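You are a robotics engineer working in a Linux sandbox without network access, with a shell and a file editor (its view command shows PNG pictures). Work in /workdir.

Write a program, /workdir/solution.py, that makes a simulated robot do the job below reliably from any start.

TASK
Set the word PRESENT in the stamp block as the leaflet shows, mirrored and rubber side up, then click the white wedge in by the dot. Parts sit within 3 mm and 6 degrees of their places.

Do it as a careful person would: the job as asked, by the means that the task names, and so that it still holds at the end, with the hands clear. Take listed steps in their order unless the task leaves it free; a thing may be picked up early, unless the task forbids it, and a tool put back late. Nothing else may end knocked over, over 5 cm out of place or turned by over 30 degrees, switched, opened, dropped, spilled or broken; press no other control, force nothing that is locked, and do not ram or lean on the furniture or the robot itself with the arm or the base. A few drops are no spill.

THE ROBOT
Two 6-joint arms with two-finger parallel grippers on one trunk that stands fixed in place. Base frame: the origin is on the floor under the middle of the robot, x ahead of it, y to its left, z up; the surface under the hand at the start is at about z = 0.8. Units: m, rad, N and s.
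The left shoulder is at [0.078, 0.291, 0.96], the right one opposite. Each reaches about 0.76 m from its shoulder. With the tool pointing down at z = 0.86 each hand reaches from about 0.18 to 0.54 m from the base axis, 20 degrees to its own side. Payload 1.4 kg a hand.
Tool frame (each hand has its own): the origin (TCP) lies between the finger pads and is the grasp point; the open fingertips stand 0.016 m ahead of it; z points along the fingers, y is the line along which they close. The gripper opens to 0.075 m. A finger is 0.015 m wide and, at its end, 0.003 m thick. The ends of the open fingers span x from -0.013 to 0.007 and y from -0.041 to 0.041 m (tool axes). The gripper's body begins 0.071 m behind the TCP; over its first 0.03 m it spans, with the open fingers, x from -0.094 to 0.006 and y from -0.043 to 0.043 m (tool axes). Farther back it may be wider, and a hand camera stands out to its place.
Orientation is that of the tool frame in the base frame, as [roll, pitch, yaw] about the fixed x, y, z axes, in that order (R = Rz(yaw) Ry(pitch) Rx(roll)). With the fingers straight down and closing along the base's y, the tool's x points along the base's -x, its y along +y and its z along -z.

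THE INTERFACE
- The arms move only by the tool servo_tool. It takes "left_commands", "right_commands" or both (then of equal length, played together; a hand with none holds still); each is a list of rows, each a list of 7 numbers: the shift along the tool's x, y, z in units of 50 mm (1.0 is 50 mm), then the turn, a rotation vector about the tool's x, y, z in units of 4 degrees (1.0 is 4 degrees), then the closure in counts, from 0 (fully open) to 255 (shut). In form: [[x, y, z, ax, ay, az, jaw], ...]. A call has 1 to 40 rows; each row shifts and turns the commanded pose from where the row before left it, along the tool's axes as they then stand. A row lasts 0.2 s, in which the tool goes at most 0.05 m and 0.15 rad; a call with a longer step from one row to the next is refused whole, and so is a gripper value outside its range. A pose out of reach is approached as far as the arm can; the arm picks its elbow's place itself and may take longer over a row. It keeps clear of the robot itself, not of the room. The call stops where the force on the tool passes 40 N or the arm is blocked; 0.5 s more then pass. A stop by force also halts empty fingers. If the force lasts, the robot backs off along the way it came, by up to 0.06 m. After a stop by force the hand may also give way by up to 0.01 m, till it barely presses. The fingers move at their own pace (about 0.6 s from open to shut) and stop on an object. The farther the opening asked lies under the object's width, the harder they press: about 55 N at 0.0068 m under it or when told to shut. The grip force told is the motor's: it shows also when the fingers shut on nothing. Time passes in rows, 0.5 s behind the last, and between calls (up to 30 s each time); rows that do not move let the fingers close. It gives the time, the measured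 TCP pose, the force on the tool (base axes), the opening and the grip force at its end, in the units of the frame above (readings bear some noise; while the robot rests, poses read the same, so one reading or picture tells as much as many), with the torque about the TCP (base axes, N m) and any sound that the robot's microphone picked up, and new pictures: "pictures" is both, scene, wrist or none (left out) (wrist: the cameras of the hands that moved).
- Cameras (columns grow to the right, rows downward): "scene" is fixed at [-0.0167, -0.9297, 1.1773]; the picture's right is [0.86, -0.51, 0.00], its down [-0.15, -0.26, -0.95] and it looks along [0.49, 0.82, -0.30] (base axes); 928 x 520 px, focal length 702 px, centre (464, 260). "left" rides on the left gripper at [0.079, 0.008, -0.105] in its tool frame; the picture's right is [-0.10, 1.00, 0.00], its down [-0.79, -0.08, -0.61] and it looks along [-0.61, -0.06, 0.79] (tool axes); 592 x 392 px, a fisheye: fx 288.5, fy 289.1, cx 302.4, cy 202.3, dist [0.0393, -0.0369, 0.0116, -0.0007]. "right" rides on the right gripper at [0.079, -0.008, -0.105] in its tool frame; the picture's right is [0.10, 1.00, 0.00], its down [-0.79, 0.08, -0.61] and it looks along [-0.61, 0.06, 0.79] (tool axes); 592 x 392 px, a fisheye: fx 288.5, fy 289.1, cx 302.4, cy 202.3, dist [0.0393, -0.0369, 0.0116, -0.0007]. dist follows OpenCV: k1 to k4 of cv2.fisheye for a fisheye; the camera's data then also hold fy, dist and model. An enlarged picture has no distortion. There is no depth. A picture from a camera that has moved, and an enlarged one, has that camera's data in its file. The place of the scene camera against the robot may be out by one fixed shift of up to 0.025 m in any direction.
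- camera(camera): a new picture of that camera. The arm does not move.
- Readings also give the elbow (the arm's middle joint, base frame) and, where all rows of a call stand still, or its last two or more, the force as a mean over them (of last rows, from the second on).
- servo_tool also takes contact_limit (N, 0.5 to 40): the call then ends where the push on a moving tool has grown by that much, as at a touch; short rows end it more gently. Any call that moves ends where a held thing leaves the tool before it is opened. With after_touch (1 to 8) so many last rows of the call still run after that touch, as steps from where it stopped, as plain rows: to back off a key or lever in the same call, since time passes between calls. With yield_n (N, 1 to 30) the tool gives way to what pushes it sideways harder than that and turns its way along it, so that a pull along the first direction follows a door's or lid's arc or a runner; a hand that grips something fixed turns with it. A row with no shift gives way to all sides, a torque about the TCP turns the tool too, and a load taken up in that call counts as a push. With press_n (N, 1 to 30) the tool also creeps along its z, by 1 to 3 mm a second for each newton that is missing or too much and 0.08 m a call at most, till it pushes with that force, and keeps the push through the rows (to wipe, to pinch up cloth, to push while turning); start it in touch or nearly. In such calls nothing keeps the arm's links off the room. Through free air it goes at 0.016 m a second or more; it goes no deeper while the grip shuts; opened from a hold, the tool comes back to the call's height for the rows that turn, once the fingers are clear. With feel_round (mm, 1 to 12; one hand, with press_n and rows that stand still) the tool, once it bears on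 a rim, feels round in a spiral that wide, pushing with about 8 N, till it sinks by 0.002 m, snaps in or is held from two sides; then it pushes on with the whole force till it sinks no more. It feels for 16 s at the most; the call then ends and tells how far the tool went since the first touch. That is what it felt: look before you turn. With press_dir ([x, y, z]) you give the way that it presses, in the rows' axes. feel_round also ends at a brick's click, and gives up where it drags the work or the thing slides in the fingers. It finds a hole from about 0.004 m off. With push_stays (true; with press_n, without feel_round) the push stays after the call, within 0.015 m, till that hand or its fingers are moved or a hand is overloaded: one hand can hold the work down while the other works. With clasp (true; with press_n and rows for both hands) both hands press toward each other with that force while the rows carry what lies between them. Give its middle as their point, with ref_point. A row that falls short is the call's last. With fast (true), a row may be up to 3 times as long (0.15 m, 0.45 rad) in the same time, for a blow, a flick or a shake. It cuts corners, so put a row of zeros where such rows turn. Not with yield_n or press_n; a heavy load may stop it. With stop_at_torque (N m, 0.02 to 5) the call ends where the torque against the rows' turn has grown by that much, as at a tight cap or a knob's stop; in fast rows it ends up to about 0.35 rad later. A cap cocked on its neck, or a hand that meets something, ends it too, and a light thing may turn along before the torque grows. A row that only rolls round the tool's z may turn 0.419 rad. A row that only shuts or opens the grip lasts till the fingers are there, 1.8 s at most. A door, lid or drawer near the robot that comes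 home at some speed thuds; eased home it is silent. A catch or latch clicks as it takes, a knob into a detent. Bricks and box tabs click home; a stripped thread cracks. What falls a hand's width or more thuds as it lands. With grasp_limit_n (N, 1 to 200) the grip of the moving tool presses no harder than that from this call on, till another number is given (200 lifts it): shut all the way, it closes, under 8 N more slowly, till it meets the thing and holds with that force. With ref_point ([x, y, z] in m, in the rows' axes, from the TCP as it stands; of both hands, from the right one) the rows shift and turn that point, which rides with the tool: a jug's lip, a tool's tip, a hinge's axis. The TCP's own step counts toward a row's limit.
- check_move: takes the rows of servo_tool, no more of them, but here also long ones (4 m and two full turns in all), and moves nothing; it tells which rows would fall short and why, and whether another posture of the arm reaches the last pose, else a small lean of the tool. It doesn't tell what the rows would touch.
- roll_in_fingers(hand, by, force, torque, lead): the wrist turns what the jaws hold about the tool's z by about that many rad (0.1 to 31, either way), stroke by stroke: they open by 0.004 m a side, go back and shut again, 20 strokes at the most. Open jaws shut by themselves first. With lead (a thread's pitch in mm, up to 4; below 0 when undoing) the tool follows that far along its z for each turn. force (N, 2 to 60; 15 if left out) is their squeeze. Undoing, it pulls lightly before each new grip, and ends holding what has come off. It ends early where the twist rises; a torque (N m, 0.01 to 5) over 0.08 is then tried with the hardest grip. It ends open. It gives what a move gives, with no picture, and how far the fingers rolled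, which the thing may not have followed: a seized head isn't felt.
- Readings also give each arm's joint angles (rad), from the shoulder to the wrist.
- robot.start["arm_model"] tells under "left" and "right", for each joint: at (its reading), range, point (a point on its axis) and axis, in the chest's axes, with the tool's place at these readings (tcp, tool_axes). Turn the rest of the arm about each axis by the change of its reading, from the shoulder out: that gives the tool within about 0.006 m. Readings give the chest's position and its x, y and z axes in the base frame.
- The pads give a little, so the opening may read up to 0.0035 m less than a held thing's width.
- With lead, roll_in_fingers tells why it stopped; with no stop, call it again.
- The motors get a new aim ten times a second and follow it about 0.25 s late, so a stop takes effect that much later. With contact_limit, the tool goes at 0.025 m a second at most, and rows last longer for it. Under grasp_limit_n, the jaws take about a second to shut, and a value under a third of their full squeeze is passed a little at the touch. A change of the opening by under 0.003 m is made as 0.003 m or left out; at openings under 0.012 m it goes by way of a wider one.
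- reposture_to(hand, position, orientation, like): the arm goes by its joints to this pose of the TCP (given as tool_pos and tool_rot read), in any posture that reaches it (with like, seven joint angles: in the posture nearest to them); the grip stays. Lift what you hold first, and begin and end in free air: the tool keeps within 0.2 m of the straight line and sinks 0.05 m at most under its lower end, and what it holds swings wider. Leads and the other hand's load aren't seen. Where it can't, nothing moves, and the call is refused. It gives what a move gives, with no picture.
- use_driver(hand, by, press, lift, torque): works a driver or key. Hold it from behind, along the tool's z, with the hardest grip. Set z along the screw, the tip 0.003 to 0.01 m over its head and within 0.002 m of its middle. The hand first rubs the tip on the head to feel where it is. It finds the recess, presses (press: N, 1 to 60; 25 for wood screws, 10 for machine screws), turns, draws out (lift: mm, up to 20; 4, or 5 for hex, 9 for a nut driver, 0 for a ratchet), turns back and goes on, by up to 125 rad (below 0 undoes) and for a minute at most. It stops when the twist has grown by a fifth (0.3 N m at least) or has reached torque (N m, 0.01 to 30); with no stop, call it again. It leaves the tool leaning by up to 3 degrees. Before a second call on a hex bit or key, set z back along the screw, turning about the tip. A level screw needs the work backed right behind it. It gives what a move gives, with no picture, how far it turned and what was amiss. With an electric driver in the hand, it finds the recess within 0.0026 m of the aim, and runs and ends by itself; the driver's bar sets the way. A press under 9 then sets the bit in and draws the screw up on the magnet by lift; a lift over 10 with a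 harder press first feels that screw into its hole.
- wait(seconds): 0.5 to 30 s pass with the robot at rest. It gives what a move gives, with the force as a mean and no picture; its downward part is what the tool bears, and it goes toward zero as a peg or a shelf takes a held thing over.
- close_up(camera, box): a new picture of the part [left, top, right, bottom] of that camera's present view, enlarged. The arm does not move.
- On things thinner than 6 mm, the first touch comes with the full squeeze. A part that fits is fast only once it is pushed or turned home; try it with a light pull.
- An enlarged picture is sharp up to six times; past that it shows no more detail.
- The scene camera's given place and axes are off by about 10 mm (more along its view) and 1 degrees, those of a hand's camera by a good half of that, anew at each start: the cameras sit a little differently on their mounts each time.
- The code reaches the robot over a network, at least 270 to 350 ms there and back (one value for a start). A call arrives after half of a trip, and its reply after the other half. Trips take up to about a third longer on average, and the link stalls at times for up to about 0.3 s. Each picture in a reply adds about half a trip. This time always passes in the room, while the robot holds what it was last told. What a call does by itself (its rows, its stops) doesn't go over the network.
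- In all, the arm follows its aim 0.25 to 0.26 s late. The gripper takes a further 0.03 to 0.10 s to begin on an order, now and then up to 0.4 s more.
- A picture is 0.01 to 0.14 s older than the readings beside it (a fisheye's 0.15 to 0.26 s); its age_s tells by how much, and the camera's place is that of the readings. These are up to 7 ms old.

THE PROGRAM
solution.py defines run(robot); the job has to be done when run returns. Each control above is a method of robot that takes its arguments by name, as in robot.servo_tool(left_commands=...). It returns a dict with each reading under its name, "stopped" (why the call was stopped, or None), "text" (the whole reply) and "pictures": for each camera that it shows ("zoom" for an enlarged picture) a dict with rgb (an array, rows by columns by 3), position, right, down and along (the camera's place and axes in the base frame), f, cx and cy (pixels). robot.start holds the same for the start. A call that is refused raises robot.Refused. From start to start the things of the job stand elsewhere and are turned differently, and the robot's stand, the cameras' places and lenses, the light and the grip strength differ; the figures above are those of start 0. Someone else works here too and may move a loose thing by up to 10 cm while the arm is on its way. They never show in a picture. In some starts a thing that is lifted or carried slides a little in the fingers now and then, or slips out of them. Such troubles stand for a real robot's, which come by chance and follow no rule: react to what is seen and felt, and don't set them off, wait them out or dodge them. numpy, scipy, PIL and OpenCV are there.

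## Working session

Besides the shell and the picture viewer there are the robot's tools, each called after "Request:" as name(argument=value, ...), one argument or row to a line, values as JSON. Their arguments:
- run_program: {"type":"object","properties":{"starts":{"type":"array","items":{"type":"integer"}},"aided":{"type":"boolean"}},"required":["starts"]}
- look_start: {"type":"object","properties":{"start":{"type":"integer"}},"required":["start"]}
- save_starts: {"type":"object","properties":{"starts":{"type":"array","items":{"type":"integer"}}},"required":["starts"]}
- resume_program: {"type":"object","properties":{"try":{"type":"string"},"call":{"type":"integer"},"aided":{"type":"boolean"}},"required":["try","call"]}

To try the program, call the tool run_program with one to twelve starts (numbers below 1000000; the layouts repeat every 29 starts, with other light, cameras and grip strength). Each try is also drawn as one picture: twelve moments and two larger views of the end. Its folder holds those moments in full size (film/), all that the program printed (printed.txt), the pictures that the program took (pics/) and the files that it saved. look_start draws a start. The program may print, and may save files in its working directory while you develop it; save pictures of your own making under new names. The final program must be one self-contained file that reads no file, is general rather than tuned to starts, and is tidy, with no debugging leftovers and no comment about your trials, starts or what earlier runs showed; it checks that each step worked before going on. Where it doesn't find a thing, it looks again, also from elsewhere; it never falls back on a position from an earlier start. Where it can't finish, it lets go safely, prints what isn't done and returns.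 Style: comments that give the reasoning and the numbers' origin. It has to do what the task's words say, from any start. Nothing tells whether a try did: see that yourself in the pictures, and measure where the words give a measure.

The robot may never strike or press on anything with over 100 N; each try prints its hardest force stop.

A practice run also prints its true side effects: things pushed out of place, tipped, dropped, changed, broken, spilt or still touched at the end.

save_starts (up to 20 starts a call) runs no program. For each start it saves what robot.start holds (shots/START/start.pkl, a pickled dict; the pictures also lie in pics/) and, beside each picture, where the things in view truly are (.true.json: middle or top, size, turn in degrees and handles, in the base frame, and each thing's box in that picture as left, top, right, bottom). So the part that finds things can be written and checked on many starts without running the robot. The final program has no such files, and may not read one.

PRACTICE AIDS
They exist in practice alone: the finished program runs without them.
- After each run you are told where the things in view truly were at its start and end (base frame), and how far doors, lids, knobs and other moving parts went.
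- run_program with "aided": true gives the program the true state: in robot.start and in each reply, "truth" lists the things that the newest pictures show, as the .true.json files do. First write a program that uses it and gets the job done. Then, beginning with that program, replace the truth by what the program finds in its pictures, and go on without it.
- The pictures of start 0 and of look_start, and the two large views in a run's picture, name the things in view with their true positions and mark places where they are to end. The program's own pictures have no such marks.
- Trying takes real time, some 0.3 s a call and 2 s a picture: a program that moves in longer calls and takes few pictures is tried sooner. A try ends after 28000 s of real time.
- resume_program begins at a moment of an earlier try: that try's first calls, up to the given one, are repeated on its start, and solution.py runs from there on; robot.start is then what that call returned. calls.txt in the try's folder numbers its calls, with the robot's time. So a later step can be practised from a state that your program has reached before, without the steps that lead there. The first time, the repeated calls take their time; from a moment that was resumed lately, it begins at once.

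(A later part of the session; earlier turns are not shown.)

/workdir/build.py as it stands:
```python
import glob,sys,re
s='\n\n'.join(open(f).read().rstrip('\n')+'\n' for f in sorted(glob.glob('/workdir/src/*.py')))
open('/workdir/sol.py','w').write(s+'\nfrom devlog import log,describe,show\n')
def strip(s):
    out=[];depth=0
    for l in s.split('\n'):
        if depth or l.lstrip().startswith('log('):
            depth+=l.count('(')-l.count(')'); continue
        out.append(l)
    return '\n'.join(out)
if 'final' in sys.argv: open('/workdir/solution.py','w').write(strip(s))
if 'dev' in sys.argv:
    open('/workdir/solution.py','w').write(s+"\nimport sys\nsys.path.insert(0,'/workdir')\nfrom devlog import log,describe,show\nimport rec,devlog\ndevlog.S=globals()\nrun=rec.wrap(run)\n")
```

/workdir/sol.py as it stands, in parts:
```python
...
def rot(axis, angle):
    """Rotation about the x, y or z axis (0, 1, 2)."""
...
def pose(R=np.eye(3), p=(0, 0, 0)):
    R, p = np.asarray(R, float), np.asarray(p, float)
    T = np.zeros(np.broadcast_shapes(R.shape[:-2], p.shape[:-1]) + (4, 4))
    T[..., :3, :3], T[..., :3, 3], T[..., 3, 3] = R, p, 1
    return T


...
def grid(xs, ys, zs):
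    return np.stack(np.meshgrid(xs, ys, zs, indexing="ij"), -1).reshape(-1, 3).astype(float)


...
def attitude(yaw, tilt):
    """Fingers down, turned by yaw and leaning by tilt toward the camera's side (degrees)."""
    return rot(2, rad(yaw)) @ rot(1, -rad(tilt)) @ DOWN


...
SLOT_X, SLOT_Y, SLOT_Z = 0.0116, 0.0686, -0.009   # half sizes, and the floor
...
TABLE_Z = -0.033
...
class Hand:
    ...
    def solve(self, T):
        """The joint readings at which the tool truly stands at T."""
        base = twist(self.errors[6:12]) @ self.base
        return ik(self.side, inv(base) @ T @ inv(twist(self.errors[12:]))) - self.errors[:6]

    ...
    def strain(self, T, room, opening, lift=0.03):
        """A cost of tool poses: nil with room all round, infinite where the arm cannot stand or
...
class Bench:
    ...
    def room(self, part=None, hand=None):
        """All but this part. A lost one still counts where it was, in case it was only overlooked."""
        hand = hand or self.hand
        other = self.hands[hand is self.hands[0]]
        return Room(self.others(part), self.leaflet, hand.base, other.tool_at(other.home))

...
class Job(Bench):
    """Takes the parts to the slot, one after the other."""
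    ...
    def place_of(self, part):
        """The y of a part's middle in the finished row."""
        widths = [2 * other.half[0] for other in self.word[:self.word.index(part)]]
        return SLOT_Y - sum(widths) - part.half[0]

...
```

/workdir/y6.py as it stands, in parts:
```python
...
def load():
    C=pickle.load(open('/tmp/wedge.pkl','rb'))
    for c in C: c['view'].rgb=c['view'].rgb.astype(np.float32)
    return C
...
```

```bash
cd /workdir && cat u5.py | head -50; cat > a7.py <<'E'
import pickle,numpy as np,sol,devlog
from sol import *
class R: start=pickle.load(open('shots/0/start.pkl','rb'))
for bx in (.455,.505,.555,.575):
  for by in (-.11,-.06,-.01,.04,.09):
    J=Job(R); J.leaflet=pose(rot(2,0),(-.04,-.47,TABLE_Z))
    for h in J.hands: h.base=pose(p=(-bx,-by,-.833))
    for p in J.word: p.pose=pose(rot(2,-np.pi/2),(0,J.place_of(p),SLOT_Z+p.half[2])); p.seated=True; p.lost=False
    wedge, tip = J.wedge, np.array([0.006, 0, 0.016])
    yaws, tilts, _ = grid(np.arange(-30, 31, 10), np.arange(5, 41, 5), [0]).T
    Rr = attitude(yaws, tilts)
    top = np.array([0, J.place_of(wedge) - 0.001, SLOT_Z + 2 * wedge.half[2]])
    tools = pose(Rr, top - Rr @ tip)
    o=[]
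    for h in J.hands:
        c=h.strain(tools, J.room(wedge, h), 0.0)+ np.abs(yaws) / 30 + np.abs(tilts - 15) / 15
        k=c.argmin(); o.append('%s %.2f yaw %d tilt %d n=%d q %s'%(h.side,c[k],yaws[k],tilts[k],np.isfinite(c).sum(),h.solve(tools[k]).round(1)))
    print(bx,by,*o,sep=' | ')
E
python3 a7.py
```

```text
import pickle,time,sys,data,glob
from sol import *
import sol as _S
import sol
from devlog import *
class R: pass
LAST=[0]
def _l(*a): LAST[0]=a
_S.log=_l
def poses_of(part,t,B):
    c=np.array(t['centre'])-B; out=[]
    tilt=rad(t['tilt']); h=t['foot_top_z'][1]-t['foot_top_z'][0]
    for ax,sg in product((0,1),(1,-1)):
        T=pose(rot(2,rad(t['yaw']))@rot(ax,sg*tilt),c); z=apply(T,part.skin)[:,2]
        out.append((abs(np.ptp(z)-h)+abs(part.settled(T)[2,3]-c[2]),T))
    return part.settled(min(out,key=lambda p:p[0])[1])
def setup(s):
    st=pickle.load(open(f'shots/{s}/start.pkl','rb')); r=R(); r.start=st; J=Job(r); B=data.block(s); TR=data.truth(s)
    for h in J.hands: h.base=pose(p=-B); h.joints=h.home
    L=[t for t in TR if 'leaflet' in t['name']]
    J.leaflet=pose(rot(2,rad(L[0]['yaw']+90)),np.r_[(np.array(L[0]['centre'])-B)[:2],TABLE_Z]) if L else pose(rot(2,rad(2 if s==2 else -1)),(-.003,-.487 if s==2 else -.48,TABLE_Z))
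    TR.sort(key=lambda t:t['centre'][1])
    for p in J.parts:
        tt=[t for t in TR if t['name'].startswith(p.colour+' letter' if p.colour else 'locking')]
        if tt: p.pose=poses_of(p,tt[0],B); p.lost=False; TR.remove(tt[0])
    return J,B
if __name__=='__main__':
  for s in (list(map(int,sys.argv[1:])) or range(29)):
    J,B=setup(s); out=[]; t0=time.time()
    for p in J.word:
        if p.pose is None: out.append(p.name+'?'); continue
        y=J.place_of(p); seq=''
        for k in range(5):
            try: P=Plan(J.hands,p,y-(.007 if p.colour else .0006),[J.room(p,h) for h in J.hands])
            except Setback: seq+='!'; c0=99; break
            if k==0: c0=float(LAST[0][2])
            if not P.hand.route(P.hand.solve(pose(p=P.approach)@P.tool()),J.room(hand=P.hand),P.width+SPARE_OPENING,.015): seq+='~'
            if abs(P.approach[0])+abs(P.approach[1])>.008: seq+='/'
            h=P.hand; T=P.tool(); g=h.clearances(h.solve(T),J.room(p,h),P.width+SPARE_OPENING).min()
            held=inv(T)@p.pose; c,direct,D=P.destination(held,J.room(p,h))
            seq+='%s%+d>%+d'%(h.side[0]+'D'*(not P.square)+('[%.0f]'%(g*1e3) if g<.002 else ''),tilt_of(T[:3,:3]),tilt_of((D@inv(held))[:3,:3]))
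            if direct: break
            p.pose=p.settled(flattened(D))
        p.pose=pose(rot(2,-np.pi/2),(0,y,SLOT_Z+p.half[2]))
        out+=['%s %.1f %s'%(p.name[0],c0,seq)]*int(c0>2.9 or '[' in seq or '~' in seq or '/' in seq or not p.colour)
    print(s,B[:2],' | '.join(out),'%.0fs'%(time.time()-t0),flush=True)
0.455 | -0.11 | left 2.44 yaw -20 tilt 40 n=2 q [-0.9  1.1  0.7  0.7  0.4 -0.5] | right 0.08 yaw 0 tilt 15 n=51 q [ 0.3  0.6  1.6  0.8 -0.1  0.3]
0.455 | -0.06 | left 1.74 yaw 0 tilt 40 n=10 q [-0.9  1.   0.9  0.8  0.5 -0.8] | right 0.08 yaw 0 tilt 15 n=51 q [ 0.4  0.6  1.5  0.8 -0.1  0.4]
0.455 | -0.01 | left 0.75 yaw 0 tilt 25 n=22 q [-0.8  1.   0.8  1.   0.3 -0.7] | right 0.08 yaw 0 tilt 15 n=51 q [ 0.5  0.7  1.3  0.9 -0.1  0.5]
0.455 | 0.04 | left 0.08 yaw 0 tilt 15 n=41 q [-0.7  1.   0.8  1.1  0.2 -0.7] | right 0.08 yaw 0 tilt 15 n=48 q [ 0.6  0.8  1.1  1.  -0.1  0.6]
0.455 | 0.09 | left 0.08 yaw 0 tilt 15 n=48 q [-0.6  0.8  1.1  1.   0.1 -0.6] | right 0.29 yaw 0 tilt 15 n=39 q [ 0.7  1.   0.7  1.2 -0.2  0.7]
0.505 | -0.11 | left inf yaw -30 tilt 5 n=0 q [-0.8  1.4  0.   1.5  0.  -0.3] | right 0.08 yaw 0 tilt 15 n=51 q [ 0.3  0.7  1.3  0.9 -0.1  0.3]
0.505 | -0.06 | left 2.16 yaw -10 tilt 40 n=4 q [-0.8  1.1  0.7  0.7  0.4 -0.5] | right 0.08 yaw 0 tilt 15 n=48 q [ 0.4  0.8  1.1  0.9 -0.1  0.4]
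0.505 | -0.01 | left 1.41 yaw 0 tilt 35 n=12 q [-0.8  1.   0.8  0.8  0.4 -0.7] | right 0.08 yaw 0 tilt 15 n=41 q [ 0.5  0.9  0.9  1.  -0.1  0.5]
0.505 | 0.04 | left 0.75 yaw 0 tilt 25 n=23 q [-0.7  1.   0.8  1.   0.3 -0.6] | right 0.42 yaw 0 tilt 20 n=34 q [ 0.6  1.   0.9  1.  -0.2  0.5]
0.505 | 0.09 | left 0.42 yaw 0 tilt 20 n=35 q [-0.6  0.9  0.9  1.   0.2 -0.5] | right 1.08 yaw 0 tilt 30 n=21 q [ 0.7  0.9  0.9  0.8 -0.3  0.6]
0.555 | -0.11 | left inf yaw -30 tilt 5 n=0 q [-0.7  1.4  0.   1.5  0.  -0.2] | right 0.08 yaw 0 tilt 15 n=41 q [ 0.3  1.   0.8  1.1 -0.1  0.2]
0.555 | -0.06 | left inf yaw -30 tilt 5 n=0 q [-0.7  1.4  0.   1.5  0.  -0.2] | right 0.42 yaw 0 tilt 20 n=35 q [ 0.4  1.   0.9  1.  -0.1  0.3]
0.555 | -0.01 | left 2.09 yaw -10 tilt 40 n=3 q [-0.7  1.1  0.7  0.7  0.3 -0.4] | right 0.75 yaw 0 tilt 25 n=27 q [ 0.5  1.   0.9  0.9 -0.2  0.4]
0.555 | 0.04 | left 1.41 yaw 0 tilt 35 n=10 q [-0.6  1.1  0.8  0.8  0.3 -0.5] | right 1.08 yaw 0 tilt 30 n=19 q [ 0.6  1.   0.8  0.8 -0.3  0.5]
0.555 | 0.09 | left 1.08 yaw 0 tilt 30 n=21 q [-0.5  1.   0.9  0.8  0.3 -0.5] | right 1.62 yaw 0 tilt 35 n=9 q [ 0.7  1.1  0.7  0.8 -0.4  0.6]
0.575 | -0.11 | left inf yaw -30 tilt 5 n=0 q [-0.7  1.4  0.   1.4  0.  -0.2] | right 0.42 yaw 0 tilt 20 n=35 q [ 0.3  1.   0.9  1.  -0.1  0.2]
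0.575 | -0.06 | left inf yaw -30 tilt 5 n=0 q [-0.7  1.4  0.   1.5  0.  -0.2] | right 0.75 yaw 0 tilt 25 n=27 q [ 0.4  0.9  0.9  0.9 -0.1  0.3]
0.575 | -0.01 | left 2.84 yaw -30 tilt 40 n=1 q [-0.6  1.1  0.7  0.6  0.1 -0.1] | right 1.08 yaw 0 tilt 30 n=23 q [ 0.5  0.9  0.9  0.8 -0.2  0.4]
0.575 | 0.04 | left 1.74 yaw 0 tilt 40 n=7 q [-0.6  1.   0.8  0.7  0.4 -0.5] | right 1.41 yaw 0 tilt 35 n=14 q [ 0.6  1.   0.9  0.7 -0.3  0.5]
0.575 | 0.09 | left 1.40 yaw -10 tilt 30 n=14 q [-0.5  1.1  0.8  0.8  0.2 -0.3] | right 1.74 yaw 0 tilt 40 n=6 q [ 0.6  1.1  0.8  0.7 -0.4  0.5]
```

```bash
cd /workdir && python3 build.py dev && cp sol.py sol_014.py && df -h /workdir | tail -1 && free -g
```

```text
/dev/vda        252G  9.5G   72G  12% /
               total        used        free      shared  buff/cache   available
Mem:               3           0           2           0           1           3
Swap:              0           0           0
```

Request:
run_program(
  starts=[6,23,24,26,0,1,2,3,7,12,18,21],
  aided=true,
)

```text
start 6: the program ran to its end; ended at 746 s after 420 calls; force stops 0; side effects: none; picture: runs/014_start6/film.png
truly, at the start (base frame, m): orange letter stamp middle [0.498, -0.18, 0.821], turned 68.0 degrees; blue letter stamp middle [0.613, -0.271, 0.821], turned -151.0 degrees; red letter stamp middle [0.424, -0.1, 0.821], turned 136.0 degrees; green letter stamp middle [0.423, -0.284, 0.821], turned 75.0 degrees; red letter stamp middle [0.543, 0.138, 0.821], turned 57.0 degrees; yellow letter stamp middle [0.47, 0.001, 0.821], turned -130.0 degrees; teal letter stamp middle [0.507, 0.099, 0.821], turned 152.0 degrees; locking wedge middle [0.572, -0.212, 0.816], turned -32.0 degrees; stamp leaflet middle [0.501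, -0.543, 0.933], turned -95.0 degrees; purple letter stamp middle [0.465, 0.13, 0.821], turned -78.0 degrees; pink letter stamp middle [0.463, -0.06, 0.821], turned -95.0 degrees; type board middle [0.525, -0.06, 0.808], turned -90.0 degrees; stamp block middle [0.555, -0.06, 0.821], turned -90.0 degrees
truly, at the end (base frame, m): orange letter stamp middle [0.555, 0.0, 0.835], turned -90.0 degrees; blue letter stamp middle [0.555, -0.019, 0.835], turned 90.0 degrees; red letter stamp middle [0.556, -0.069, 0.835], turned -90.0 degrees; green letter stamp middle [0.556, -0.053, 0.835], turned -90.0 degrees; red letter stamp middle [0.556, -0.038, 0.835], turned -90.0 degrees; yellow letter stamp middle [0.555, -0.086, 0.835], turned -90.0 degrees; teal letter stamp middle [0.555, -0.104, 0.835], turned -90.0 degrees; locking wedge middle [0.555, -0.121, 0.833], turned -89.0 degrees; stamp leaflet middle [0.501, -0.543, 0.933], turned -95.0 degrees; purple letter stamp middle [0.465, 0.13, 0.821], turned -78.0 degrees; pink letter stamp middle [0.463, -0.06, 0.821], turned -95.0 degrees; type board middle [0.525, -0.06, 0.808], turned -90.0 degrees
[420 746]   follow [ 8. -5. -0.  1.  0. 12.] [ 1. -5.  3. -4. -0. -2.] True True
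real 1436 s, cpu 100 s, 371 MB

start 23: the program ran to its end; ended at 841 s after 496 calls; force stops 0; side effects: none; picture: runs/014_start23/film.png
truly, at the start (base frame, m): orange letter stamp middle [0.509, -0.204, 0.821], turned 40.0 degrees; blue letter stamp middle [0.538, -0.252, 0.821], turned -155.0 degrees; red letter stamp middle [0.464, -0.118, 0.821], turned 123.0 degrees; green letter stamp middle [0.43, -0.238, 0.821], turned -8.0 degrees; red letter stamp middle [0.607, 0.133, 0.821], turned -89.0 degrees; yellow letter stamp middle [0.445, -0.023, 0.821], turned 102.0 degrees; teal letter stamp middle [0.511, 0.109, 0.821], turned -136.0 degrees; locking wedge middle [0.561, -0.207, 0.816], turned 175.0 degrees; purple letter stamp middle [0.465, 0.13, 0.821], turned -78.0 degrees; stamp leaflet middle [0.532, -0.548, 0.933], turned -91.0 degrees; pink letter stamp middle [0.463, -0.06, 0.821], turned -95.0 degrees; type board middle [0.525, -0.06, 0.808], turned -90.0 degrees; stamp block middle [0.555, -0.06, 0.821], turned -90.0 degrees
truly, at the end (base frame, m): orange letter stamp middle [0.556, 0.0, 0.835], turned -90.0 degrees; blue letter stamp middle [0.556, -0.019, 0.835], turned -90.0 degrees; red letter stamp middle [0.556, -0.038, 0.835], turned -90.0 degrees; green letter stamp middle [0.556, -0.053, 0.835], turned -90.0 degrees; red letter stamp middle [0.556, -0.069, 0.835], turned -90.0 degrees; yellow letter stamp middle [0.556, -0.086, 0.835], turned -90.0 degrees; teal letter stamp middle [0.556, -0.104, 0.835], turned -90.0 degrees; locking wedge middle [0.556, -0.121, 0.833], turned -90.0 degrees; purple letter stamp middle [0.465, 0.13, 0.821], turned -78.0 degrees; stamp leaflet middle [0.532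, -0.548, 0.933], turned -91.0 degrees; pink letter stamp middle [0.463, -0.06, 0.821], turned -95.0 degrees
[496 841]   follow [  7. -22.  22. -22.  -2.   8.] [  2. -21.  22. -11.   0.   2.] True True
real 1658 s, cpu 118 s, 371 MB

start 24: the program ran to its end; ended at 710 s after 428 calls; force stops 0; side effects: none; picture: runs/014_start24/film.png
truly, at the start (base frame, m): orange letter stamp middle [0.47, -0.145, 0.821], turned -82.0 degrees; blue letter stamp middle [0.574, -0.171, 0.821], turned 179.0 degrees; red letter stamp middle [0.384, -0.106, 0.821], turned 148.0 degrees; green letter stamp middle [0.342, -0.218, 0.811], turned -75.0 degrees; red letter stamp middle [0.473, 0.234, 0.812], turned 178.0 degrees; yellow letter stamp middle [0.447, 0.039, 0.821], turned -77.0 degrees; teal letter stamp middle [0.478, 0.153, 0.821], turned 17.0 degrees; locking wedge middle [0.518, -0.126, 0.816], turned 103.0 degrees; purple letter stamp middle [0.415, 0.18, 0.821], turned -78.0 degrees; stamp leaflet middle [0.475, -0.486, 0.933], turned -99.0 degrees; pink letter stamp middle [0.413, -0.01, 0.821], turned -95.0 degrees; type board middle [0.475, -0.01, 0.808], turned -90.0 degrees; stamp block middle [0.505, -0.01, 0.821], turned -90.0 degrees; gesso jar lid middle [0.638, 0.202, 0.807], turned -90.0 degrees; gesso jar middle [0.688, 0.122, 0.843], turned -90.0 degrees; round brush middle [0.44, -0.785, 0.804], turned 95.0 degrees
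truly, at the end (base frame, m): orange letter stamp middle [0.506, 0.05, 0.835], turned -90.0 degrees; blue letter stamp middle [0.506, 0.031, 0.835], turned -90.0 degrees; red letter stamp middle [0.506, 0.012, 0.835], turned -90.0 degrees; green letter stamp middle [0.505, -0.003, 0.835], turned -90.0 degrees; red letter stamp middle [0.506, -0.019, 0.835], turned -90.0 degrees; yellow letter stamp middle [0.505, -0.036, 0.835], turned -90.0 degrees; teal letter stamp middle [0.505, -0.054, 0.835], turned -90.0 degrees; locking wedge middle [0.505, -0.071, 0.833], turned -90.0 degrees; purple letter stamp middle [0.415, 0.18, 0.821], turned -78.0 degrees; stamp leaflet middle [0.475, -0.486, 0.933], turned -99.0 degrees; pink letter stamp middle [0.413, -0.01, 0.821], turned -95.0 degrees
[428 710]   follow [ 15. -14.  12.  -4.  -6.  12.] [ -0. -16.  26. -16.   1.   1.] True True
real 1421 s, cpu 105 s, 372 MB

start 26: the program ran to its end; ended at 1285 s after 713 calls; force stops 0; side effects: none; picture: runs/014_start26/film.png
truly, at the start (base frame, m): orange letter stamp middle [0.509, -0.097, 0.821], turned 80.0 degrees; blue letter stamp middle [0.548, -0.147, 0.821], turned 151.0 degrees; red letter stamp middle [0.453, 0.002, 0.821], turned -122.0 degrees; green letter stamp middle [0.443, -0.149, 0.821], turned -150.0 degrees; red letter stamp middle [0.557, 0.248, 0.821], turned -17.0 degrees; yellow letter stamp middle [0.428, 0.087, 0.821], turned -156.0 degrees; teal letter stamp middle [0.526, 0.18, 0.821], turned 15.0 degrees; locking wedge middle [0.593, -0.016, 0.811], turned 12.0 degrees; purple letter stamp middle [0.415, 0.23, 0.821], turned -78.0 degrees; stamp leaflet middle [0.478, -0.44, 0.933], turned -84.0 degrees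; pink letter stamp middle [0.413, 0.04, 0.821], turned -95.0 degrees; type board middle [0.475, 0.04, 0.808], turned -90.0 degrees; stamp block middle [0.505, 0.04, 0.821], turned -90.0 degrees; gesso jar lid middle [0.638, 0.252, 0.807], turned -90.0 degrees; round brush middle [0.44, -0.735, 0.804], turned 95.0 degrees; gesso jar middle [0.688, 0.172, 0.843], turned -90.0 degrees
truly, at the end (base frame, m): orange letter stamp middle [0.505, 0.1, 0.835], turned -90.0 degrees; blue letter stamp middle [0.505, 0.081, 0.835], turned -90.0 degrees; red letter stamp middle [0.505, 0.031, 0.835], turned -90.0 degrees; green letter stamp middle [0.505, 0.047, 0.835], turned -90.0 degrees; red letter stamp middle [0.505, 0.062, 0.835], turned -90.0 degrees; yellow letter stamp middle [0.505, 0.014, 0.835], turned -90.0 degrees; teal letter stamp middle [0.505, -0.004, 0.835], turned -90.0 degrees; locking wedge middle [0.505, -0.021, 0.833], turned -90.0 degrees; purple letter stamp middle [0.415, 0.23, 0.821], turned -78.0 degrees; stamp leaflet middle [0.478, -0.44, 0.933], turned -84.0 degrees; pink letter stamp middle [0.413, 0.04, 0.821], turned -95.0 degrees; type board middle [0.475, 0.04, 0.808], turned -90.0 degrees; stamp block middle [0.505, 0.041, 0.821], turned -90.0 degrees
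[713 1284]   follow [  7.  -1. -13.   9.  -4.  10.] [ -6.   3. -10.   8.   3.  -4.] True True
real 2483 s, cpu 245 s, 371 MB

start 0: the program ran to its end; ended at 753 s after 450 calls; force stops 0; side effects: none; picture: runs/014_start0/film.png
truly, at the start (base frame, m): orange letter stamp middle [0.482, -0.13, 0.821], turned 176.0 degrees; blue letter stamp middle [0.534, -0.205, 0.816], turned 43.0 degrees; red letter stamp middle [0.408, -0.021, 0.821], turned 11.0 degrees; green letter stamp middle [0.41, -0.218, 0.811], turned 17.0 degrees; red letter stamp middle [0.563, 0.217, 0.821], turned 88.0 degrees; yellow letter stamp middle [0.422, 0.089, 0.821], turned -71.0 degrees; teal letter stamp middle [0.47, 0.175, 0.821], turned -97.0 degrees; locking wedge middle [0.549, -0.081, 0.816], turned -162.0 degrees; stamp leaflet middle [0.479, -0.461, 0.933], turned -98.0 degrees; purple letter stamp middle [0.415, 0.23, 0.821], turned -78.0 degrees; pink letter stamp middle [0.413, 0.04, 0.821], turned -95.0 degrees; type board middle [0.475, 0.04, 0.808], turned -90.0 degrees; stamp block middle [0.505, 0.04, 0.821], turned -90.0 degrees; round brush middle [0.44, -0.735, 0.804], turned 95.0 degrees; gesso jar lid middle [0.638, 0.252, 0.807], turned -90.0 degrees; gesso jar middle [0.688, 0.172, 0.843], turned -90.0 degrees
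truly, at the end (base frame, m): orange letter stamp middle [0.504, 0.1, 0.835], turned -90.0 degrees; blue letter stamp middle [0.504, 0.081, 0.835], turned -90.0 degrees; red letter stamp middle [0.505, 0.062, 0.835], turned -90.0 degrees; green letter stamp middle [0.505, 0.047, 0.835], turned -90.0 degrees; red letter stamp middle [0.505, 0.031, 0.835], turned -90.0 degrees; yellow letter stamp middle [0.504, 0.014, 0.835], turned -90.0 degrees; teal letter stamp middle [0.505, -0.004, 0.835], turned -90.0 degrees; locking wedge middle [0.505, -0.021, 0.833], turned -89.0 degrees; purple letter stamp middle [0.415, 0.23, 0.821], turned -78.0 degrees; stamp leaflet middle [0.479, -0.461, 0.933], turned -98.0 degrees; pink letter stamp middle [0.413, 0.04, 0.821], turned -95.0 degrees; type board middle [0.475, 0.04, 0.808], turned -90.0 degrees; stamp block middle [0.505, 0.04, 0.821], turned -90.0 degrees
[450 753]   follow [  5.  -6. -10.   3.  -3.   3.] [ -3.  10. -22.  11.  -1.  -0.] True True
real 1474 s, cpu 121 s, 371 MB

start 1: the program ran to its end; ended at 1314 s after 646 calls; force stops 0; side effects: none; picture: runs/014_start1/film.png
truly, at the start (base frame, m): orange letter stamp middle [0.451, -0.181, 0.821], turned -172.0 degrees; blue letter stamp middle [0.578, -0.277, 0.821], turned -116.0 degrees; red letter stamp middle [0.385, -0.104, 0.821], turned -167.0 degrees; green letter stamp middle [0.35, -0.328, 0.812], turned 126.0 degrees; red letter stamp middle [0.507, 0.122, 0.821], turned -78.0 degrees; yellow letter stamp middle [0.435, -0.005, 0.821], turned 60.0 degrees; teal letter stamp middle [0.455, 0.038, 0.821], turned -82.0 degrees; locking wedge middle [0.597, -0.205, 0.81], turned -2.0 degrees; purple letter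 stamp middle [0.415, 0.13, 0.821], turned -78.0 degrees; stamp leaflet middle [0.484, -0.567, 0.933], turned -92.0 degrees; pink letter stamp middle [0.413, -0.06, 0.821], turned -95.0 degrees; type board middle [0.475, -0.06, 0.808], turned -90.0 degrees; stamp block middle [0.505, -0.06, 0.821], turned -90.0 degrees; gesso jar lid middle [0.638, 0.152, 0.807], turned -90.0 degrees
truly, at the end (base frame, m): orange letter stamp middle [0.506, 0.0, 0.835], turned -90.0 degrees; blue letter stamp middle [0.506, -0.019, 0.835], turned 90.0 degrees; red letter stamp middle [0.506, -0.069, 0.835], turned -90.0 degrees; green letter stamp middle [0.506, -0.053, 0.835], turned -90.0 degrees; red letter stamp middle [0.506, -0.038, 0.835], turned -90.0 degrees; yellow letter stamp middle [0.506, -0.086, 0.835], turned -90.0 degrees; teal letter stamp middle [0.506, -0.104, 0.835], turned -90.0 degrees; locking wedge middle [0.505, -0.124, 0.84], turned 90.0 degrees; gesso jar lid middle [0.638, 0.152, 0.807], turned -90.0 degrees; purple letter stamp middle [0.415, 0.13, 0.821], turned -78.0 degrees; gesso jar middle [0.688, 0.072, 0.843], turned -90.0 degrees; spare spray head middle [0.715, 0.17, 0.808], turned -94.0 degrees; pen cap middle [0.727, 0.139, 0.807], turned 92.0 degrees; stamp block middle [0.506, -0.06, 0.821], turned -90.0 degrees; butterfly tissue middle [0.725, 0.226, 0.801], its own corners [[0.629, 0.296, 0.8], [0.724, 0.102, 0.8], [0.805, 0.15, 0.806], [0.808, 0.296, 0.8]], 100% lying open; type board middle [0.475, -0.06, 0.808], turned -90.0 degrees
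truly, parts that move: journal cover turns from 0 (shut) to 180 (open) degrees: 180 at the start, 180 to 180 on the way, 180 at the end
n follow
    self.send([*commands[1:-1], *self.between(*commands[-2:], 0.008), commands[-1]])
    ~~~~~~~~~^^^^^^^^^^^^^^^^^^^^^^^^^^^^^^^^^^^^^^^^^^^^^^^^^^^^^^^^^^^^^^^^^^^^^^^
  File "solution.py", line 1191, in send
    self.read(self.robot.servo_tool(**{f"{self.side}_commands": self.rows(batch)}, **options))
              ~~~~~~~~~~~~~~~~~~~~~^^^^^^^^^^^^^^^^^^^^^^^^^^^^^^^^^^^^^^^^^^^^^^^^^^^^^^^^^^
  File "/workdir/rec.py", line 31, in g
    if NOW[1]>LIMIT[0]: raise RuntimeError('dev time limit')
                        ^^^^^^^^^^^^^^^^^^^^^^^^^^^^^^^^^^^^
RuntimeError: dev time limit

RuntimeError: dev time limit
real 2487 s, cpu 405 s, 371 MB

start 2: the program ran to its end; ended at 854 s after 496 calls; force stops 0; side effects: none; picture: runs/014_start2/film.png
truly, at the start (base frame, m): orange letter stamp middle [0.468, -0.229, 0.821], turned -62.0 degrees; blue letter stamp middle [0.46, -0.318, 0.811], turned -10.0 degrees; red letter stamp middle [0.423, -0.094, 0.821], turned -72.0 degrees; green letter stamp middle [0.378, -0.303, 0.812], turned -28.0 degrees; red letter stamp middle [0.488, 0.14, 0.821], turned -19.0 degrees; yellow letter stamp middle [0.431, -0.014, 0.821], turned -49.0 degrees; teal letter stamp middle [0.452, 0.075, 0.821], turned 31.0 degrees; locking wedge middle [0.589, -0.206, 0.813], turned -2.0 degrees; pink letter stamp middle [0.413, -0.06, 0.821], turned -95.0 degrees; purple letter stamp middle [0.415, 0.13, 0.821], turned -78.0 degrees; type board middle [0.475, -0.06, 0.808], turned -90.0 degrees; stamp block middle [0.505, -0.06, 0.821], turned -90.0 degrees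; gesso jar lid middle [0.638, 0.152, 0.807], turned -90.0 degrees
truly, at the end (base frame, m): orange letter stamp middle [0.505, 0.0, 0.835], turned -90.0 degrees; blue letter stamp middle [0.505, -0.019, 0.835], turned 90.0 degrees; red letter stamp middle [0.505, -0.069, 0.835], turned -90.0 degrees; green letter stamp middle [0.505, -0.053, 0.835], turned -90.0 degrees; red letter stamp middle [0.505, -0.038, 0.835], turned -90.0 degrees; yellow letter stamp middle [0.505, -0.086, 0.835], turned -90.0 degrees; teal letter stamp middle [0.505, -0.105, 0.835], turned -90.0 degrees; locking wedge middle [0.505, -0.121, 0.833], turned 90.0 degrees; purple letter stamp middle [0.415, 0.13, 0.821], turned -78.0 degrees; stamp leaflet middle [0.5, -0.55, 0.933], turned -89.0 degrees; pink letter stamp middle [0.413, -0.06, 0.821], turned -95.0 degrees; type board middle [0.475, -0.06, 0.808], turned -90.0 degrees; stamp block middle [0.505, -0.06, 0.821], turned -90.0 degrees
truly, parts that move: journal cover turns from 0 (shut) to 180 (open) degrees: 180 at the start, 180 to 180 on the way, 180 at the end
[496 854]   follow [ -5.  -3.   4. -12.  -1.  -4.] [  3. -12.  13. -12.  -5.   5.] True True
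real 1656 s, cpu 133 s, 371 MB

start 3: the program ran to its end; ended at 723 s after 420 calls; force stops 0; side effects: none; picture: runs/014_start3/film.png
truly, at the start (base frame, m): orange letter stamp middle [0.448, -0.053, 0.821], turned -70.0 degrees; blue letter stamp middle [0.523, -0.121, 0.821], turned 159.0 degrees; red letter stamp middle [0.342, 0.044, 0.811], turned 105.0 degrees; green letter stamp middle [0.386, -0.163, 0.807], turned -44.0 degrees; red letter stamp middle [0.508, 0.317, 0.821], turned -169.0 degrees; yellow letter stamp middle [0.41, 0.203, 0.821], turned 20.0 degrees; teal letter stamp middle [0.506, 0.231, 0.821], turned -12.0 degrees; locking wedge middle [0.561, -0.001, 0.816], turned -63.0 degrees; stamp leaflet middle [0.431, -0.406, 0.933], turned -90.0 degrees; purple letter stamp middle [0.415, 0.28, 0.821], turned -78.0 degrees; pink letter stamp middle [0.413, 0.09, 0.821], turned -95.0 degrees; type board middle [0.475, 0.09, 0.808], turned -90.0 degrees; stamp block middle [0.505, 0.09, 0.821], turned -90.0 degrees; felt pen middle [0.659, -0.173, 0.806], turned -6.0 degrees; crumpled paper towel middle [0.683, -0.409, 0.818], its own corners [[0.664, -0.377, 0.804], [0.655, -0.425, 0.809], [0.72, -0.419, 0.804], [0.723, -0.389, 0.824]], 41% lying open; felt pen cap middle [0.666, -0.12, 0.806], turned -6.0 degrees
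truly, at the end (base frame, m): orange letter stamp middle [0.504, 0.15, 0.835], turned -90.0 degrees; blue letter stamp middle [0.504, 0.131, 0.835], turned 90.0 degrees; red letter stamp middle [0.505, 0.081, 0.835], turned -90.0 degrees; green letter stamp middle [0.505, 0.097, 0.835], turned -90.0 degrees; red letter stamp middle [0.504, 0.112, 0.835], turned -90.0 degrees; yellow letter stamp middle [0.505, 0.064, 0.835], turned -90.0 degrees; teal letter stamp middle [0.504, 0.045, 0.835], turned -90.0 degrees; locking wedge middle [0.505, 0.029, 0.833], turned -90.0 degrees; stamp leaflet middle [0.431, -0.406, 0.933], turned -90.0 degrees; purple letter stamp middle [0.415, 0.28, 0.821], turned -78.0 degrees; pink letter stamp middle [0.413, 0.09, 0.821], turned -95.0 degrees; type board middle [0.475, 0.09, 0.808], turned -90.0 degrees; stamp block middle [0.505, 0.091, 0.821], turned -90.0 degrees
[420 723]   follow [ -1. -13.   3.   2.  -2.  -1.] [ -1. -11.  12.  -9.   1.   1.] True True
real 1453 s, cpu 115 s, 371 MB

start 7: the program ran to its end; ended at 160 s after 86 calls; force stops 0; side effects: none; picture: runs/014_start7/film.png
truly, at the start (base frame, m): orange letter stamp middle [0.497, -0.273, 0.821], turned -112.0 degrees; blue letter stamp middle [0.532, -0.362, 0.81], turned -102.0 degrees; red letter stamp middle [0.456, -0.158, 0.821], turned -51.0 degrees; green letter stamp middle [0.393, -0.319, 0.811], turned -78.0 degrees; red letter stamp middle [0.543, 0.135, 0.812], turned -16.0 degrees; yellow letter stamp middle [0.432, -0.016, 0.821], turned -171.0 degrees; teal letter stamp middle [0.505, 0.023, 0.821], turned 72.0 degrees; locking wedge middle [0.644, -0.26, 0.809], turned 12.0 degrees; stamp leaflet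 middle [0.512, -0.629, 0.933], turned -90.0 degrees; purple letter stamp middle [0.465, 0.08, 0.821], turned -78.0 degrees
truly, at the end (base frame, m): orange letter stamp middle [0.556, -0.05, 0.835], turned -89.0 degrees; blue letter stamp middle [0.445, -0.208, 0.819], turned -87.0 degrees; red letter stamp middle [0.456, -0.158, 0.821], turned -51.0 degrees; green letter stamp middle [0.393, -0.319, 0.811], turned -78.0 degrees; red letter stamp middle [0.543, 0.135, 0.812], turned -16.0 degrees; yellow letter stamp middle [0.432, -0.016, 0.821], turned -171.0 degrees; teal letter stamp middle [0.505, 0.023, 0.821], turned 72.0 degrees; locking wedge middle [0.644, -0.26, 0.809], turned 12.0 degrees; pink letter stamp middle [0.463, -0.11, 0.821], turned -95.0 degrees; type board middle [0.525, -0.11, 0.808], turned -90.0 degrees; stamp block middle [0.555, -0.11, 0.821], turned -90.0 degrees; felt pen cap middle [0.716, -0.32, 0.806], turned -6.0 degrees; purple letter stamp middle [0.465, 0.08, 0.821], turned -78.0 degrees; felt pen middle [0.709, -0.373, 0.806], turned -6.0 degrees; gesso jar middle [0.738, 0.022, 0.843], turned -90.0 degrees; bottom masking tape strip middle [0.809, -0.383, 0.81], its own corners [[0.797, -0.291, 0.81], [0.799, -0.475, 0.81], [0.822, -0.475, 0.81], [0.818, -0.291, 0.81]], 100% lying open
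, part, T, solids), T
           ~~~~~^^^^^^^^^^^^^^^^^^^^^^^
  File "solution.py", line 738, in merit
    return (edges + min(face_share(view, part, T, solids), edges + 0.25)) / 2 - 0.03 * (lean(T) > 0.1)
                        ~~~~~~~~~~^^^^^^^^^^^^^^^^^^^^^^^
  File "solution.py", line 722, in face_share
    right = view.likeness(sample(view.rgb, view.pixels(points)), part.colour)[shows, np.arange(len(points))]
            ~~~~~~~~~~~~~~~~~~~~~~~~~~~~~~~~~~~~~~~~~~~~~~~~~~~~~~~~~~~~~~~~~^^^^^^^^^^^^^^^^^^^^^^^^^^^^^^^
IndexError: arrays used as indices must be of integer (or boolean) type

IndexError: arrays used as indices must be of integer (or boolean) type
real 327 s, cpu 37 s, 371 MB

start 12: the program ran to its end; ended at 1302 s after 756 calls; force stops 0; side effects: type wedge is still touched; picture: runs/014_start12/film.png
truly, at the start (base frame, m): orange letter stamp middle [0.452, -0.054, 0.821], turned 179.0 degrees; blue letter stamp middle [0.512, -0.083, 0.821], turned -124.0 degrees; red letter stamp middle [0.375, 0.022, 0.821], turned -11.0 degrees; green letter stamp middle [0.344, -0.154, 0.812], turned -98.0 degrees; red letter stamp middle [0.487, 0.233, 0.821], turned -73.0 degrees; yellow letter stamp middle [0.292, 0.163, 0.809], turned -15.0 degrees; teal letter stamp middle [0.393, 0.215, 0.821], turned -159.0 degrees; locking wedge middle [0.518, -0.024, 0.816], turned -38.0 degrees; stamp leaflet middle [0.427, -0.404, 0.933], turned -97.0 degrees; purple letter stamp middle [0.365, 0.28, 0.821], turned -78.0 degrees; pink letter stamp middle [0.363, 0.09, 0.821], turned -95.0 degrees; type board middle [0.425, 0.09, 0.808], turned -90.0 degrees; stamp block middle [0.455, 0.09, 0.821], turned -90.0 degrees;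 felt pen middle [0.609, -0.173, 0.806], turned -6.0 degrees; crumpled paper towel middle [0.633, -0.409, 0.818], its own corners [[0.614, -0.377, 0.804], [0.605, -0.425, 0.809], [0.67, -0.419, 0.804], [0.673, -0.389, 0.824]], 41% lying open; gesso jar lid middle [0.588, 0.302, 0.807], turned -90.0 degrees
truly, at the end (base frame, m): orange letter stamp middle [0.456, 0.149, 0.835], turned -90.0 degrees; blue letter stamp middle [0.456, 0.13, 0.835], turned 90.0 degrees; red letter stamp middle [0.456, 0.111, 0.835], turned -90.0 degrees; green letter stamp middle [0.456, 0.096, 0.835], turned -90.0 degrees; red letter stamp middle [0.456, 0.08, 0.835], turned -90.0 degrees; yellow letter stamp middle [0.456, 0.062, 0.835], turned -90.0 degrees; teal letter stamp middle [0.456, 0.033, 0.831], turned 51.0 degrees; locking wedge middle [0.457, 0.029, 0.854], turned 90.0 degrees; stamp block middle [0.456, 0.09, 0.821], turned -90.0 degrees; type board middle [0.426, 0.09, 0.808], turned -90.0 degrees; pink letter stamp middle [0.364, 0.09, 0.821], turned -95.0 degrees; felt pen cap middle [0.616, -0.12, 0.806], turned -6.0 degrees; stamp leaflet middle [0.427, -0.404, 0.933], turned -97.0 degrees; gesso jar middle [0.638, 0.222, 0.843], turned -90.0 degrees; felt pen middle [0.609, -0.173, 0.806], turned -6.0 degrees; purple letter stamp middle [0.365, 0.28, 0.821], turned -78.0 degrees
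n follow
    self.send([*commands[1:-1], *self.between(*commands[-2:], 0.008), commands[-1]])
    ~~~~~~~~~^^^^^^^^^^^^^^^^^^^^^^^^^^^^^^^^^^^^^^^^^^^^^^^^^^^^^^^^^^^^^^^^^^^^^^^
  File "solution.py", line 1191, in send
    self.read(self.robot.servo_tool(**{f"{self.side}_commands": self.rows(batch)}, **options))
              ~~~~~~~~~~~~~~~~~~~~~^^^^^^^^^^^^^^^^^^^^^^^^^^^^^^^^^^^^^^^^^^^^^^^^^^^^^^^^^^
  File "/workdir/rec.py", line 31, in g
    if NOW[1]>LIMIT[0]: raise RuntimeError('dev time limit')
                        ^^^^^^^^^^^^^^^^^^^^^^^^^^^^^^^^^^^^
RuntimeError: dev time limit

RuntimeError: dev time limit
real 2492 s, cpu 143 s, 371 MB

start 18: the program ran to its end; ended at 800 s after 470 calls; force stops 0; side effects: none; picture: runs/014_start18/film.png
truly, at the start (base frame, m): orange letter stamp middle [0.487, -0.1, 0.821], turned 93.0 degrees; blue letter stamp middle [0.572, -0.172, 0.821], turned -84.0 degrees; red letter stamp middle [0.443, -0.038, 0.821], turned -20.0 degrees; green letter stamp middle [0.451, -0.18, 0.821], turned -146.0 degrees; red letter stamp middle [0.552, 0.23, 0.821], turned -160.0 degrees; yellow letter stamp middle [0.428, 0.113, 0.821], turned 151.0 degrees; teal letter stamp middle [0.493, 0.161, 0.821], turned 36.0 degrees; locking wedge middle [0.575, -0.059, 0.816], turned -15.0 degrees; stamp leaflet middle [0.493, -0.423, 0.933], turned -93.0 degrees; purple letter stamp middle [0.415, 0.23, 0.821], turned -78.0 degrees; pink letter stamp middle [0.413, 0.04, 0.821], turned -95.0 degrees; type board middle [0.475, 0.04, 0.808], turned -90.0 degrees; stamp block middle [0.505, 0.04, 0.821], turned -90.0 degrees; felt pen middle [0.659, -0.223, 0.806], turned -6.0 degrees; felt pen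 cap middle [0.666, -0.17, 0.806], turned -6.0 degrees; crumpled paper towel middle [0.683, -0.459, 0.818], its own corners [[0.664, -0.427, 0.804], [0.655, -0.475, 0.809], [0.72, -0.469, 0.804], [0.723, -0.439, 0.824]], 41% lying open
truly, at the end (base frame, m): orange letter stamp middle [0.505, 0.1, 0.835], turned -90.0 degrees; blue letter stamp middle [0.505, 0.081, 0.835], turned 90.0 degrees; red letter stamp middle [0.505, 0.031, 0.835], turned -90.0 degrees; green letter stamp middle [0.505, 0.047, 0.835], turned -90.0 degrees; red letter stamp middle [0.505, 0.062, 0.835], turned -90.0 degrees; yellow letter stamp middle [0.505, 0.014, 0.835], turned -90.0 degrees; teal letter stamp middle [0.505, -0.005, 0.835], turned -90.0 degrees; locking wedge middle [0.505, -0.021, 0.833], turned -90.0 degrees; purple letter stamp middle [0.415, 0.23, 0.821], turned -78.0 degrees; stamp leaflet middle [0.493, -0.423, 0.933], turned -93.0 degrees; pink letter stamp middle [0.413, 0.04, 0.821], turned -95.0 degrees; type board middle [0.475, 0.04, 0.808], turned -90.0 degrees; stamp block middle [0.505, 0.04, 0.821], turned -90.0 degrees
[470 800]   follow [ 2. -8.  0.  2.  3.  1.] [ 2. -2.  4. -1. -3.  3.] True True
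real 1603 s, cpu 121 s, 370 MB

start 21: the program ran to its end; ended at 661 s after 385 calls; force stops 0; side effects: none; picture: runs/014_start21/film.png
truly, at the start (base frame, m): orange letter stamp middle [0.382, -0.089, 0.821], turned -169.0 degrees; blue letter stamp middle [0.504, -0.214, 0.821], turned 119.0 degrees; red letter stamp middle [0.299, -0.05, 0.808], turned -170.0 degrees; green letter stamp middle [0.344, -0.215, 0.821], turned -2.0 degrees; red letter stamp middle [0.459, 0.218, 0.821], turned -64.0 degrees; yellow letter stamp middle [0.339, 0.08, 0.821], turned -141.0 degrees; teal letter stamp middle [0.419, 0.114, 0.821], turned -26.0 degrees; locking wedge middle [0.538, -0.139, 0.812], turned 6.0 degrees; felt pen middle [0.609, -0.273, 0.806], turned -6.0 degrees; felt pen cap middle [0.616, -0.22, 0.806], turned -6.0 degrees; purple letter stamp middle [0.365, 0.18, 0.821], turned -78.0 degrees; bottom masking tape strip middle [0.709, -0.283, 0.81], its own corners [[0.697, -0.191, 0.81], [0.699, -0.375, 0.81], [0.722, -0.375, 0.81], [0.719, -0.191, 0.81]], 100% lying open; stamp leaflet middle [0.402, -0.501, 0.933], turned -81.0 degrees; crumpled paper towel middle [0.633, -0.509, 0.818], its own corners [[0.614, -0.477, 0.804], [0.605, -0.525, 0.809], [0.67, -0.519, 0.804], [0.673, -0.489, 0.824]], 41% lying open; pink letter stamp middle [0.363, -0.01, 0.821], turned -95.0 degrees; stamp block middle [0.455, -0.01, 0.821], turned -90.0 degrees
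truly, at the end (base frame, m): orange letter stamp middle [0.455, 0.05, 0.835], turned -90.0 degrees; blue letter stamp middle [0.455, 0.031, 0.835], turned -90.0 degrees; red letter stamp middle [0.455, 0.012, 0.835], turned -90.0 degrees; green letter stamp middle [0.455, -0.003, 0.835], turned -90.0 degrees; red letter stamp middle [0.455, -0.019, 0.835], turned -90.0 degrees; yellow letter stamp middle [0.455, -0.036, 0.835], turned -90.0 degrees; teal letter stamp middle [0.455, -0.055, 0.835], turned -90.0 degrees; locking wedge middle [0.455, -0.071, 0.833], turned -90.0 degrees; stamp leaflet middle [0.402, -0.501, 0.933], turned -81.0 degrees; purple letter stamp middle [0.365, 0.18, 0.821], turned -78.0 degrees; pink letter stamp middle [0.363, -0.01, 0.821], turned -95.0 degrees; type board middle [0.425, -0.01, 0.808], turned -90.0 degrees; felt pen middle [0.609, -0.273, 0.806], turned -6.0 degrees; stamp block middle [0.455, -0.009, 0.821], turned -90.0 degrees; gesso jar lid middle [0.588, 0.202, 0.807], turned -90.0 degrees
[385 661]   follow [ -7. -10.   2.  -3.   9.  -7.] [ 0. -5. -2.  0.  0.  0.] True True
real 1309 s, cpu 110 s, 371 MB
```

```bash
cd /workdir; cat lg.sh; grep -h -E "press|landed" runs/014_start*/log.txt | cut -c1-120; for d in runs/014_*; do echo $d $(grep -c SETBACK $d/log.txt) $(grep -c SLID $d/log.txt); grep -E "SETBACK|RECOVER|Not done|PRESENT" $d/log.txt | cut -c1-140 | head -12; done
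```

```text
#!/bin/sh
# lg.sh RUN from to [extra grep -v pattern]
awk -v a=$2 -v b=$3 '{n=substr($1,2)+0} n>=a&&n<=b' runs/$1/log.txt | grep -v -e settle -e "  place" -e "  follow" -e "head pan[^m]*$" -e "${4:-zzzz}" | cut -c1-170
[428 694] press 0.5376496295654711 right 0.0 20.0
[433 714] landed [2.262 1.839 1.925] [5.1, 3.4, 0.9]
[434 721] pressed 15 [3.099 1.305 0.778] [1.1, 0.1, -1.4] snap
[365 596] press 0.059213692638727104 right 0.0 15.0
[370 609] landed [-1.652  1.174  9.212] [1.6, 0.9, 7.2]
[371 615] pressed 15 [-4.825  6.404  7.113] [-5.1, -0.4, 4.9] None
[372 622] pressed 26 [-4.687  5.964  7.377] [-5.5, -2.5, 2.7] None
[387 641] press 0.9139921803550634 right -20.0 15.0
[392 653] landed [ 0.806  0.92  10.249] [1.3, 1.8, 6.7]
[393 659] pressed 15 [-1.69  5.87  8.85] [-4.2, -1.0, 3.6] None
[394 666] pressed 26 [-1.719  6.044  8.658] [-3.4, -0.7, 4.8] None
[439 742] press 0.4529892213321753 right 0.0 20.0
[444 750] landed [1.463 2.342 4.655] [6.2, 5.3, 1.8]
[447 754] landed [0.949 1.117 1.433] [0.9, 0.8, 1.7]
[448 761] pressed 15 [ 1.163 -0.077  2.692] [-3.4, -3.0, -0.1] snap
[475 808] press 0.0838634309485378 right 0.0 15.0
[480 821] landed [-0.299  0.074  2.215] [-1.2, -0.8, 1.6]
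[481 827] pressed 15 [-0.099  0.318  0.818] [-2.6, -0.5, 1.9] snap
[364 620] press 0.17073867847849628 right 0.0 15.0
[369 629] landed [0.645 0.488 1.422] [0.5, 0.5, 2.9]
[370 635] pressed 15 [0.641 0.299 0.351] [-0.6, -0.3, 4.2] snap
[472 789] press 0.4342641193048556 right 0.0 20.0
[477 801] landed [-0.279  0.626  1.977] [4.6, 1.5, 1.4]
[478 808] pressed 15 [-0.622  0.816  0.762] [-0.4, -0.2, 0.8] snap
[409 667] press 0.9255230643600829 right 0.0 15.0
[415 682] landed [0.315 0.447 1.538] [1.3, 0.3, 1.1]
[416 688] pressed 15 [0.865 0.535 0.399] [4.9, 3.2, 2.8] snap
[690 1224] press 0.4766007779902636 right 0.0 20.0
[695 1243] landed [1.484 1.637 2.677] [4.5, 2.6, -0.2]
[696 1250] pressed 15 [0.793 1.575 2.312] [-3.4, -0.9, -1.7] snap
[402 677] press 0.2497915138424432 left 0.0 15.0
[407 697] landed [0.381 0.007 1.505] [5.2, -3.2, 1.1]
[408 703] pressed 15 [-0.905  0.158 -0.188] [-0.4, 0.9, -1.4] snap
[398 690] press 0.4915841495384038 right 0.0 20.0
[403 710] landed [-0.365 -0.183  1.479] [1.7, 1.3, 1.2]
[404 717] pressed 15 [-0.518 -0.116  0.502] [1.3, 0.6, -0.5] snap
runs/014_start0 0 1
PRESENT is set, and the wedge has clicked in.
runs/014_start1 1 4
[420 707] SETBACK the wedge is not as it was
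runs/014_start12 6 1
[438 776] SETBACK the wedge does not go into the slot
[494 869] SETBACK the wedge does not go into the slot
[552 968] SETBACK the wedge does not go into the slot
[608 1057] SETBACK the wedge does not go into the slot
[665 1152] SETBACK the wedge does not go into the slot
[722 1246] SETBACK the wedge does not go into the slot
runs/014_start18 1 0
[366 614] SETBACK the wedge is not as it was
PRESENT is set, and the wedge has clicked in.
runs/014_start2 0 0
PRESENT is set, and the wedge has clicked in.
runs/014_start21 0 3
PRESENT is set, and the wedge has clicked in.
runs/014_start23 1 0
[137 228] SETBACK the E is not as it was
PRESENT is set, and the wedge has clicked in.
runs/014_start24 0 1
PRESENT is set, and the wedge has clicked in.
runs/014_start26 1 1
[471 850] SETBACK the E does not go into the slot
PRESENT is set, and the wedge has clicked in.
runs/014_start3 0 1
PRESENT is set, and the wedge has clicked in.
runs/014_start6 1 2
[80 164] SETBACK the N is not as it was
PRESENT is set, and the wedge has clicked in.
runs/014_start7 0 0
```

```bash
cd /workdir && ./lg.sh 014_start7 50 90 | cut -c1-200 | head -70
```

```text
[51 85] seat T 0.89 rival 0.76 (0.6 58.9 3.0) yaw -89 tilt 0 ERR [-0.4 -1.1  1. ] dyaw -0 ttilt 0 
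[54 95] inspect N right 0.86 rival 0.81 (-25.0 -256.4 -22.3) yaw 104 tilt 90 ERR [-2.  -4.4  0.7] dyaw -154 ttilt 90 
[57 99] inspect N right 0.88 rival 0.83 (-25.0 -256.4 -22.3) yaw 104 tilt 90 ERR [-2.  -4.4  0.7] dyaw -154 ttilt 90 
[59 108]   adopt S 0.69 (-162.4 -210.3 -22.5) yaw -79 tilt 90 ERR [-0.4 -1.3 -0.5] dyaw -1 ttilt 90
[60 108] inspect N right 0.86 rival 0.86 (-21.0 -252.9 -22.9) yaw -111 tilt 90 ERR [ 2.  -0.9  0.1] dyaw -9 ttilt 90 
[60 108] plan N 3.00 right [ 0. -1.  0.] tilt 25 [ 5.964 20.135 30.   ]
[63 119] check N 0.84 1.5 (-22.3 -253.3 -22.4) yaw -159 tilt 90 ERR [ 0.7 -1.3  0.6] dyaw -57 ttilt 90 
[67 124] check N 0.84 0.3 (-22.3 -253.0 -22.2) yaw 136 tilt 90 ERR [ 0.7 -1.   0.8] dyaw -122 ttilt 90 
[68 127] grip N 20.8 of 22.0 53.3
[71 129] load N 0.71 [-0.3  0.2 -0.1] 2.0 (-16.3 -234.7 11.8) yaw -176 tilt 90 ERR [-0.3  0.3  0.8] dyaw -7 ttilt 90 
[71 129] destination 2.74 False (-110.0 -100.0 -13.5) yaw 126 tilt 90 tilt 25
[73 133]   adopt E 0.88 (-99.2 -49.1 -12.3) yaw -51 tilt 0 ERR [-0.2 -1.1 -0.3] dyaw -0 ttilt 0
[74 133] load N 0.53 [-0.   0.  -0.1] -4.0 (-109.6 -99.9 8.5) yaw -43 tilt 90 ERR [ 0.4 -1.9 -0.5] dyaw -6 ttilt 90 
[79 146]   adopt N 0.57 (-110.9 -98.8 -13.6) yaw -111 tilt 90 ERR [-0.9 -0.8  0.4] dyaw -24 ttilt 90
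[80 146] inspect N right 0.78 rival 0.53 (-110.8 -98.3 -13.5) yaw 100 tilt 90 ERR [-0.8 -0.3  0.5] dyaw -173 ttilt 90 
[80 146] plan N 0.44 right [ 0. -1.  0.] tilt 55 [ 0.015  0.    30.   ]
[83 155] check N 0.66 0.8 (-110.9 -98.7 -13.0) yaw -171 tilt 90 ERR [-0.9 -0.7  1. ] dyaw -84 ttilt 90 
```

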